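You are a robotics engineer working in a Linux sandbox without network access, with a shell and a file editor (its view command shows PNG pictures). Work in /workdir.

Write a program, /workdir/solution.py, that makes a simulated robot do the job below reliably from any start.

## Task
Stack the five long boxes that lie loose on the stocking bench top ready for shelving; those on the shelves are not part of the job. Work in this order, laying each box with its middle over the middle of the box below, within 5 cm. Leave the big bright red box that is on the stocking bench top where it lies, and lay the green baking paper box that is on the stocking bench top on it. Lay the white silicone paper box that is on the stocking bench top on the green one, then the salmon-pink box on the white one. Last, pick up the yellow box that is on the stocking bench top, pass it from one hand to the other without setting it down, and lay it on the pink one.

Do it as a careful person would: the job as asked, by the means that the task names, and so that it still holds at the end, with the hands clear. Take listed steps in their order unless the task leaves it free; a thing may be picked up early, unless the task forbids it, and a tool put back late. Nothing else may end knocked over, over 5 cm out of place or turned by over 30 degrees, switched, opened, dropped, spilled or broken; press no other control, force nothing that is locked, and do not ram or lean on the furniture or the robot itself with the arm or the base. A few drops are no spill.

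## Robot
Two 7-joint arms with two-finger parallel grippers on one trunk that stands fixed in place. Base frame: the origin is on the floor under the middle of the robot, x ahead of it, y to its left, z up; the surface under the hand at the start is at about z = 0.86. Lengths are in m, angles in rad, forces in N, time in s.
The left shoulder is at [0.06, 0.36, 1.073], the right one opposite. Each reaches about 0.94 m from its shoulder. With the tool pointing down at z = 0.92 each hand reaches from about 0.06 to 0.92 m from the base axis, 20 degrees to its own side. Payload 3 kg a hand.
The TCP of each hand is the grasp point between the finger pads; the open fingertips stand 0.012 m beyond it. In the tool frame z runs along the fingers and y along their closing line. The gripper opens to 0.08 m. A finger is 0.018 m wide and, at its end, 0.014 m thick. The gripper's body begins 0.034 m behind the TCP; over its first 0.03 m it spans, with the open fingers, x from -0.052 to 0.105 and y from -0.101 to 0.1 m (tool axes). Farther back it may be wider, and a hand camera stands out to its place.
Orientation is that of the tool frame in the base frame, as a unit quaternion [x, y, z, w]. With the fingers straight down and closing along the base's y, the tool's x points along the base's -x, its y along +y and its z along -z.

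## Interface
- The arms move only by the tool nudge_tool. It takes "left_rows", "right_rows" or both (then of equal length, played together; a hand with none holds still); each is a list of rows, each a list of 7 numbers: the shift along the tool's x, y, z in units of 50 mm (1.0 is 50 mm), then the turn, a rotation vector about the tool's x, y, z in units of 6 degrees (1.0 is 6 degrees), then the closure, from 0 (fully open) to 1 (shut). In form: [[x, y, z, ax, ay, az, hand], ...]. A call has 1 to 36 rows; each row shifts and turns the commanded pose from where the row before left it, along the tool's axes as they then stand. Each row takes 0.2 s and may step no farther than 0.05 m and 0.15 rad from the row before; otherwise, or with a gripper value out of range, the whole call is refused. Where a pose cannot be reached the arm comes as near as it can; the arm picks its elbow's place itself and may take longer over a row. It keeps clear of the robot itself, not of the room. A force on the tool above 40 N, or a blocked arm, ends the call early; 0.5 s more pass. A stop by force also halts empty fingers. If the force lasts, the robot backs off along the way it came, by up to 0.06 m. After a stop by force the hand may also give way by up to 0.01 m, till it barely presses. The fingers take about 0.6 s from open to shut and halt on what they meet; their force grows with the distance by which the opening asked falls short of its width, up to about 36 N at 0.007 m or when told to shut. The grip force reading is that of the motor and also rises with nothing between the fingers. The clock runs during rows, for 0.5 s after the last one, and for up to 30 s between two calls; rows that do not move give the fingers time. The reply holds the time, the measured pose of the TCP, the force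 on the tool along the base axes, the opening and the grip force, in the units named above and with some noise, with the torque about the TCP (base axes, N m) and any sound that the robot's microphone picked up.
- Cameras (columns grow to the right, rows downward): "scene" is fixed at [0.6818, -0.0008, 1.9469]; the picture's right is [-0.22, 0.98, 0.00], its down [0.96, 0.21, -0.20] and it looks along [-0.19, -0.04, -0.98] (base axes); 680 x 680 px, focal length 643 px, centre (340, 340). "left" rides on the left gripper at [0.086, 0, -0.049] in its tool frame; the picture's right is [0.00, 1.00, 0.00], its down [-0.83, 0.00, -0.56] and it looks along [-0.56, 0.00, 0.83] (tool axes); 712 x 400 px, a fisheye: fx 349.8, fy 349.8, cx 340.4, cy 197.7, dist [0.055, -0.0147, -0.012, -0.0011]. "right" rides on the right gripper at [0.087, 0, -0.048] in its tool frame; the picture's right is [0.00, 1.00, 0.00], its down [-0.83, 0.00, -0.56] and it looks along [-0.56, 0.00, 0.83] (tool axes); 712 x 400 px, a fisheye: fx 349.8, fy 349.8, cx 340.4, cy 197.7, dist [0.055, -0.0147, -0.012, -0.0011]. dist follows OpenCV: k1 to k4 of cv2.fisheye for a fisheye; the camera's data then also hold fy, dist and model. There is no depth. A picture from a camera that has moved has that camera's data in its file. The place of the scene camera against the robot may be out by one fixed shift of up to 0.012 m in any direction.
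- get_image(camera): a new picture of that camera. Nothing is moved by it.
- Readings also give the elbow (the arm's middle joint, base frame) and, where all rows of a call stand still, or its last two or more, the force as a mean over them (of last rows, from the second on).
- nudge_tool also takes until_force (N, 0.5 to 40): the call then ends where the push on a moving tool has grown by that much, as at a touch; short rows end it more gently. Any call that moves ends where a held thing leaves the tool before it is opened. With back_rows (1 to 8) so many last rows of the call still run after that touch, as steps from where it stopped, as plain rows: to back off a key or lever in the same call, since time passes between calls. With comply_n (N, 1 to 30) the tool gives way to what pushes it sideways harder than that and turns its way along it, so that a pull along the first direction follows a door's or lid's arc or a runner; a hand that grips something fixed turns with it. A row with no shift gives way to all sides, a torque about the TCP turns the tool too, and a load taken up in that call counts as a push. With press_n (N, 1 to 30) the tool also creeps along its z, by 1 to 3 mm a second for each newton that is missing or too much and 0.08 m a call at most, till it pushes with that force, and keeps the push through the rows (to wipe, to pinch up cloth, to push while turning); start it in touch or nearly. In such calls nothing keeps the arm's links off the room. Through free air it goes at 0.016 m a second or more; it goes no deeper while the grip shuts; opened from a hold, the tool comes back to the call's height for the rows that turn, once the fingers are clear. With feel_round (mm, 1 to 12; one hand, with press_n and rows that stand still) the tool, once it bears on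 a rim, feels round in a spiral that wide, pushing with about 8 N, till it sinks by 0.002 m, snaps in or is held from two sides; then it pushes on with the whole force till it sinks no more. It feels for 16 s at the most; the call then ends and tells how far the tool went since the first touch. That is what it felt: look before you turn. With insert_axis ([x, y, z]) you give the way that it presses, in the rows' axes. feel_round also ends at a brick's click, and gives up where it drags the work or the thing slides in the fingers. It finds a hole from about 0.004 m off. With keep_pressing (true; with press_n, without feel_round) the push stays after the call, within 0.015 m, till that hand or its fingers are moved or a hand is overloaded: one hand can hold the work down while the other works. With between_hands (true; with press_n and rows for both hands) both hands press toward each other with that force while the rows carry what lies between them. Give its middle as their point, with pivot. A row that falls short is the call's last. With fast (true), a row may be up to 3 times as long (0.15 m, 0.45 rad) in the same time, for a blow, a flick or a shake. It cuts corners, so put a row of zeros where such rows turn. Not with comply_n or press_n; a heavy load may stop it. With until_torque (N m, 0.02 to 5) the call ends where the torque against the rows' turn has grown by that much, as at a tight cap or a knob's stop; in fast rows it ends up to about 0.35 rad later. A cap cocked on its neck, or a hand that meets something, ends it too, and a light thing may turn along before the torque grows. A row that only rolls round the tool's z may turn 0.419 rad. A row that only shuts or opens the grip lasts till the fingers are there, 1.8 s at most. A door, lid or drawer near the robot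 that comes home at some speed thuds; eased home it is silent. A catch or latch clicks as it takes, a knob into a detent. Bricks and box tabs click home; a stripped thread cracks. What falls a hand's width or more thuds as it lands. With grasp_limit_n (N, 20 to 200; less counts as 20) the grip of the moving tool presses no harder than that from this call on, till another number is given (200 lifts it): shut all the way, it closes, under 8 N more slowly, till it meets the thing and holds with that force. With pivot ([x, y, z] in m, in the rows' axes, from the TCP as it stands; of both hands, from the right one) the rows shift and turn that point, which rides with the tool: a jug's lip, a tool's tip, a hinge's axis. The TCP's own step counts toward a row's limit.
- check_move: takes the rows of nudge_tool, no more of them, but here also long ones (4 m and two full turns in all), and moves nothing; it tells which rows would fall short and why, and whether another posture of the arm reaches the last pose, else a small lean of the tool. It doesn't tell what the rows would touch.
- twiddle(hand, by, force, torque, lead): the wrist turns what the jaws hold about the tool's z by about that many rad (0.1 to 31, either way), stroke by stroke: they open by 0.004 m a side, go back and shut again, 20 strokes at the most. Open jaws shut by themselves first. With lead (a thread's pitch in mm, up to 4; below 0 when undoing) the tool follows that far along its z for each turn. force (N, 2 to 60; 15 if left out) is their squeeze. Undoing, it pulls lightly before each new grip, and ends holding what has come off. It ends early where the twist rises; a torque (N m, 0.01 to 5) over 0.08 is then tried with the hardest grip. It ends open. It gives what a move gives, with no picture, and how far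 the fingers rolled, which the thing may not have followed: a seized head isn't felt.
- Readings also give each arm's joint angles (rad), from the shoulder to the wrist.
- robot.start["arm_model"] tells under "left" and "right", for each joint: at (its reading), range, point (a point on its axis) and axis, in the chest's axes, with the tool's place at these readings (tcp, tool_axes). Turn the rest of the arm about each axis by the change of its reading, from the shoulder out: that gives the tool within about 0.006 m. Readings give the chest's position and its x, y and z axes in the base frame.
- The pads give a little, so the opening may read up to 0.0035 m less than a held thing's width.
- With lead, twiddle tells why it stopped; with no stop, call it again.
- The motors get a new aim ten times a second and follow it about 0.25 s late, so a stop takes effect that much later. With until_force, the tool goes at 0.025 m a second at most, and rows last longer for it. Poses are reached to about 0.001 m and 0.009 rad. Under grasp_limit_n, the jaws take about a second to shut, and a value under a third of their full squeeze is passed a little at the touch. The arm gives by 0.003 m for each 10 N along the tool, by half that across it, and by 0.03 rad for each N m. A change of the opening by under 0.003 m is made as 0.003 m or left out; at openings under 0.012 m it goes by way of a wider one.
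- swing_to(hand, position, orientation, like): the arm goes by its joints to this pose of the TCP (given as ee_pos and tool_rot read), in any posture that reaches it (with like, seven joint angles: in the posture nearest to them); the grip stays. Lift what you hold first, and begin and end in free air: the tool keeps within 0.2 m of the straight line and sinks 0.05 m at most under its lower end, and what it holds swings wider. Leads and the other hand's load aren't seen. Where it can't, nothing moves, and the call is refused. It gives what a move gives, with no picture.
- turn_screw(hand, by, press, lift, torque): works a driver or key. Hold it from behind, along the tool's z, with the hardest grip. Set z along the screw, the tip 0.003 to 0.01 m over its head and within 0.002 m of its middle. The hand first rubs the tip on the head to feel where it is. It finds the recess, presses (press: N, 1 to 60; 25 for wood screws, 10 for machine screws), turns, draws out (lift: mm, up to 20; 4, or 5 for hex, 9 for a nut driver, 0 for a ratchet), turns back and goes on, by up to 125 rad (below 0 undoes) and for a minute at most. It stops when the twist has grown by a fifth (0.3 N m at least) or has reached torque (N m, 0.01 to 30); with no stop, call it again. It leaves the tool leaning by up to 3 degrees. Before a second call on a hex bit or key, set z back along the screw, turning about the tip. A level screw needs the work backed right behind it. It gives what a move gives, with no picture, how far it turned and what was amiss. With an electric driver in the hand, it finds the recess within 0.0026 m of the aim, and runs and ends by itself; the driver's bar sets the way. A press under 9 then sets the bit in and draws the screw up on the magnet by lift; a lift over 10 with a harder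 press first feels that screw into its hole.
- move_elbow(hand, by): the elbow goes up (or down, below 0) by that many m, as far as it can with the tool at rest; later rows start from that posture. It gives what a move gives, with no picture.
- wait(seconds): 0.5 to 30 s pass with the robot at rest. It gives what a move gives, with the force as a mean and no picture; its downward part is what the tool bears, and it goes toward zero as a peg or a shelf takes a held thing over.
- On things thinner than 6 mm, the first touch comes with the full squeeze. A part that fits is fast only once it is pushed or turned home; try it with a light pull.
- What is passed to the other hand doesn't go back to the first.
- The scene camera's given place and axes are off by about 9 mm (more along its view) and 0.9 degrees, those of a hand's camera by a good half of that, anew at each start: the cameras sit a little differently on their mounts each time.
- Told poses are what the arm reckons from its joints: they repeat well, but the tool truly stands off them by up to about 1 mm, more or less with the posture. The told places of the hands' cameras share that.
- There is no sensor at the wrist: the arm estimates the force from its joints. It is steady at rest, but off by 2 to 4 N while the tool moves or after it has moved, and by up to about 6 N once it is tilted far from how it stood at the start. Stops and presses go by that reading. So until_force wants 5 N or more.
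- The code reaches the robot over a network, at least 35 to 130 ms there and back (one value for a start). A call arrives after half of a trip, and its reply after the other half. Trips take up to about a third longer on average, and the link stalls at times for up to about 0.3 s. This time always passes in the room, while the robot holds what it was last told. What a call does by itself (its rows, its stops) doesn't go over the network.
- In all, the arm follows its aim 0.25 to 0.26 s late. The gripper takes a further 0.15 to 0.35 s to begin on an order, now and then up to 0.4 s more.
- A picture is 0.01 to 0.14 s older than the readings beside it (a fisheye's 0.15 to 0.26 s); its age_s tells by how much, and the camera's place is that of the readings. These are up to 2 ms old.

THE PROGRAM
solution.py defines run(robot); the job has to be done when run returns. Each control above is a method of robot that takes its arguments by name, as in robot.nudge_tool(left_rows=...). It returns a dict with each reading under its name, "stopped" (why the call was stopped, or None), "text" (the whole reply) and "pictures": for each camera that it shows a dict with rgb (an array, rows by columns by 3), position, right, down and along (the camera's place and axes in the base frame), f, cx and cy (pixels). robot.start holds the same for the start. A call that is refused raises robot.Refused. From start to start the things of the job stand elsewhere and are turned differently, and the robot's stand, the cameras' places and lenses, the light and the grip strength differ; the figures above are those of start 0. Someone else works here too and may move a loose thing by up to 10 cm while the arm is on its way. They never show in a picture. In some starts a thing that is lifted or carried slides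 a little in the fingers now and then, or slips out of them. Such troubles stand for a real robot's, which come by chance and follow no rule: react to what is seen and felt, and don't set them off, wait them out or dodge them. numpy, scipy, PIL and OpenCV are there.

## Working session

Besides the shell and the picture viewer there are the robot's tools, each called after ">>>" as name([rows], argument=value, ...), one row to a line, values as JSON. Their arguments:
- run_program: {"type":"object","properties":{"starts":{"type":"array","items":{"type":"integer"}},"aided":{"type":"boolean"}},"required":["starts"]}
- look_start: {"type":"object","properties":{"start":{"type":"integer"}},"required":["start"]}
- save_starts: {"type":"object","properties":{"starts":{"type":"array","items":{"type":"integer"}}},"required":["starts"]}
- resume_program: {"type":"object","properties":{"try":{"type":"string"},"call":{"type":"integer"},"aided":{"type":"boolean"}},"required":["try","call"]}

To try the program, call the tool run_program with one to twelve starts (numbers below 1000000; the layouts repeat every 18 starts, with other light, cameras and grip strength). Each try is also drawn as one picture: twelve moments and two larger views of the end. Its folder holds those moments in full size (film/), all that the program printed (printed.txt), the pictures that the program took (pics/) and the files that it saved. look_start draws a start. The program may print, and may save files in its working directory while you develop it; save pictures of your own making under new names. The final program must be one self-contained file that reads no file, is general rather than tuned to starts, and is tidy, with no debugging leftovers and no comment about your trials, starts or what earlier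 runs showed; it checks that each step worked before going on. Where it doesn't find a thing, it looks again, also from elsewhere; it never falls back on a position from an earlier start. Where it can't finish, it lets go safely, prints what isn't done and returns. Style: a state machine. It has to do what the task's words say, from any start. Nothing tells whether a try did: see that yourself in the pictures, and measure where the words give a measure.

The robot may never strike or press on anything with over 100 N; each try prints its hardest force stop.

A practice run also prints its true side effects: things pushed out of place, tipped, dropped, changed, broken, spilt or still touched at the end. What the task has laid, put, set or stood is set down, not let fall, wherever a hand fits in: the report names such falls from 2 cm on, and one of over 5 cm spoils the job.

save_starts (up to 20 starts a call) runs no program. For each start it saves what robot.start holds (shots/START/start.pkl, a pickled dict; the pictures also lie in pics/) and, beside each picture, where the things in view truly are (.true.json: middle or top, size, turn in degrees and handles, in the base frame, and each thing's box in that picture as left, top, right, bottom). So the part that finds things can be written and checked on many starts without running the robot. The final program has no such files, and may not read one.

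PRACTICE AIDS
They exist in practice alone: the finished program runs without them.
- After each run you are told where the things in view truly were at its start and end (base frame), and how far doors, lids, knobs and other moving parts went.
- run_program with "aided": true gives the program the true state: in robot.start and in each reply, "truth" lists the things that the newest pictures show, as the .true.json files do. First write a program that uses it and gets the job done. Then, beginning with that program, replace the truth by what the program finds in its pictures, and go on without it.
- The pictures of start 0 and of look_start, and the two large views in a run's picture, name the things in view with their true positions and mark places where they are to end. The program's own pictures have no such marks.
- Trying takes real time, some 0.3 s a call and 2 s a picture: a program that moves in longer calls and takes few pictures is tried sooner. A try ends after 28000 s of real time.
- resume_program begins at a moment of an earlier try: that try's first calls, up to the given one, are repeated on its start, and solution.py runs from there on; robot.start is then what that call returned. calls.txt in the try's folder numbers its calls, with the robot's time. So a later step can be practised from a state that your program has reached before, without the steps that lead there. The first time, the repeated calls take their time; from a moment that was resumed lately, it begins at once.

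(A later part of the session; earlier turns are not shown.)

View /workdir/runs/095_start940030/film.png

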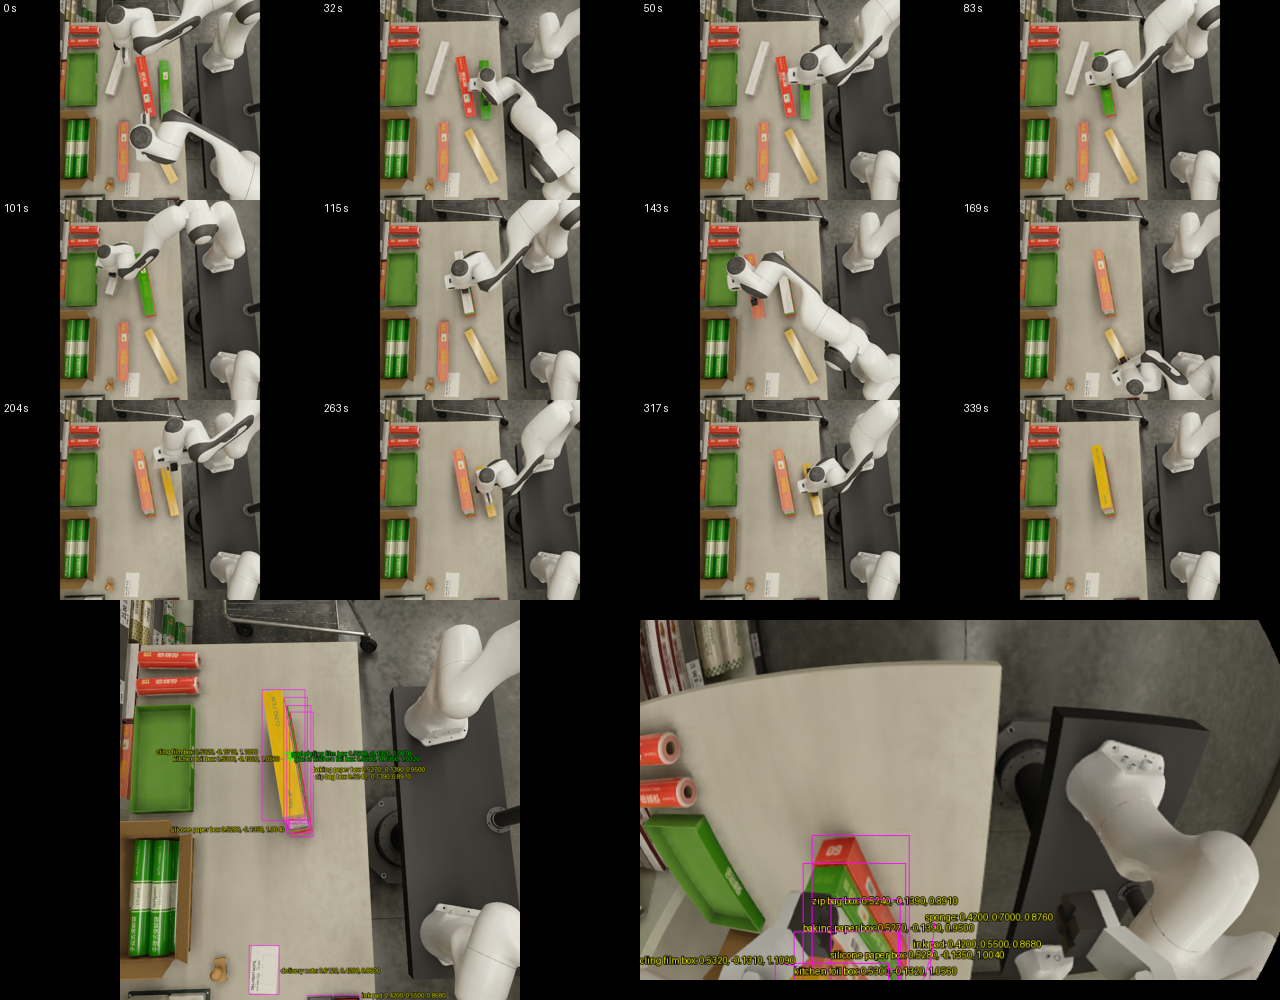

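View /workdir/dev/final_pass.png

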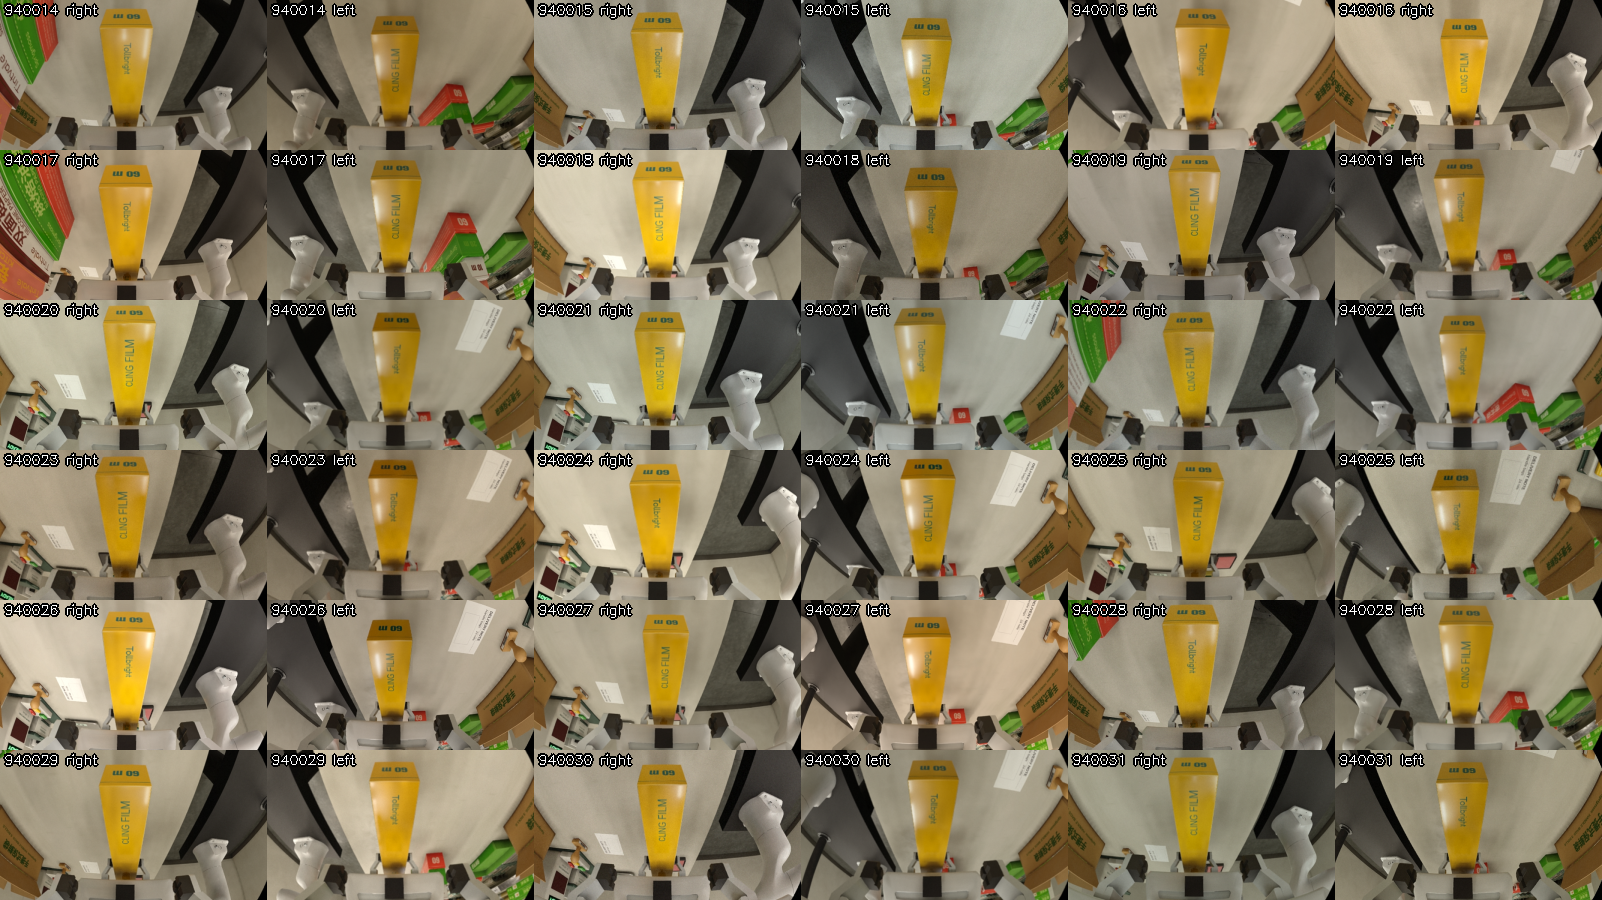

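View /workdir/dev/final_ends.png

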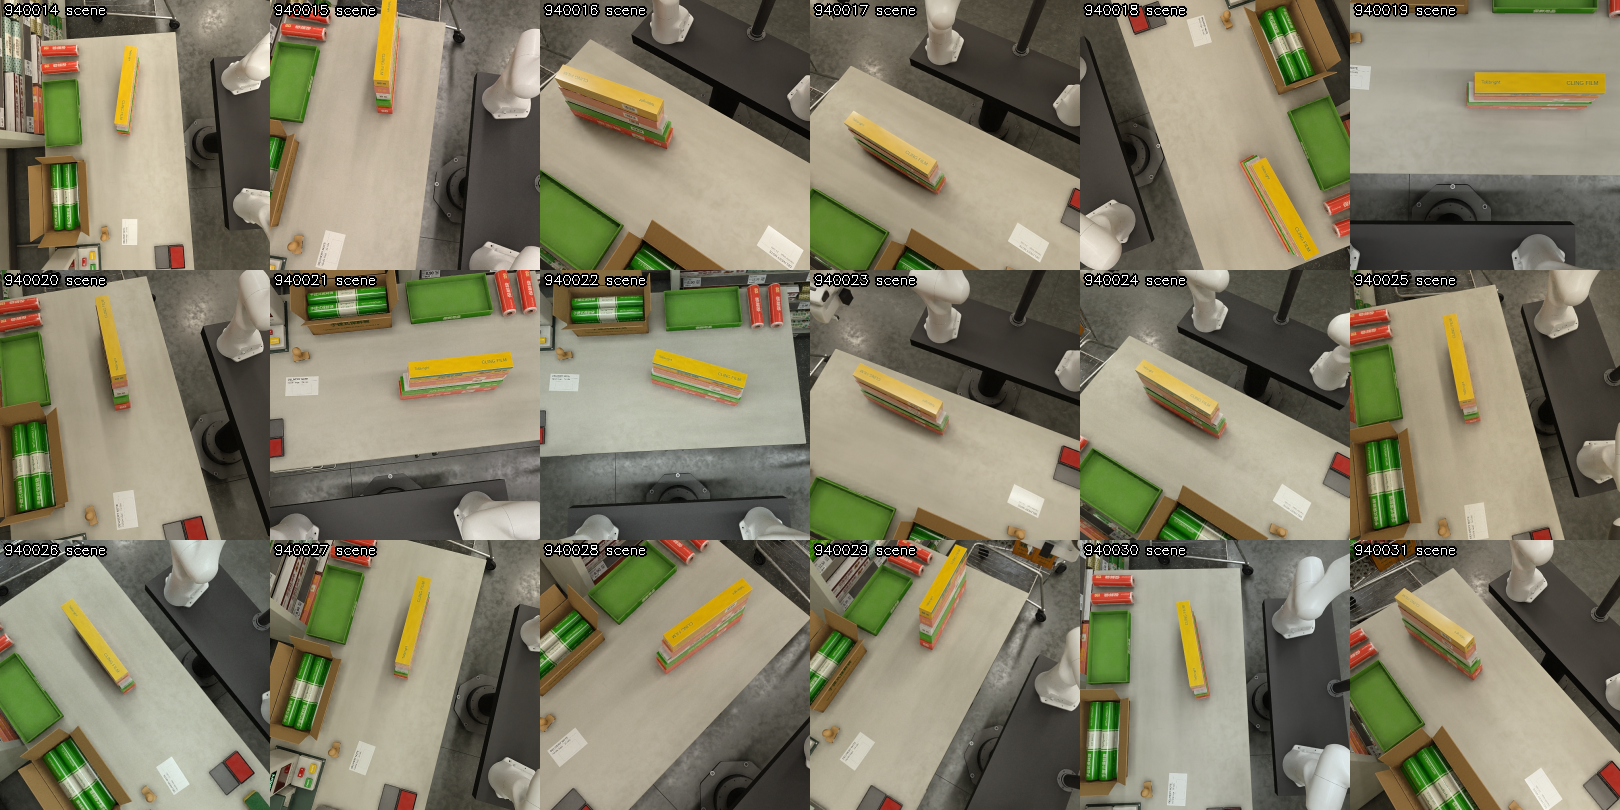

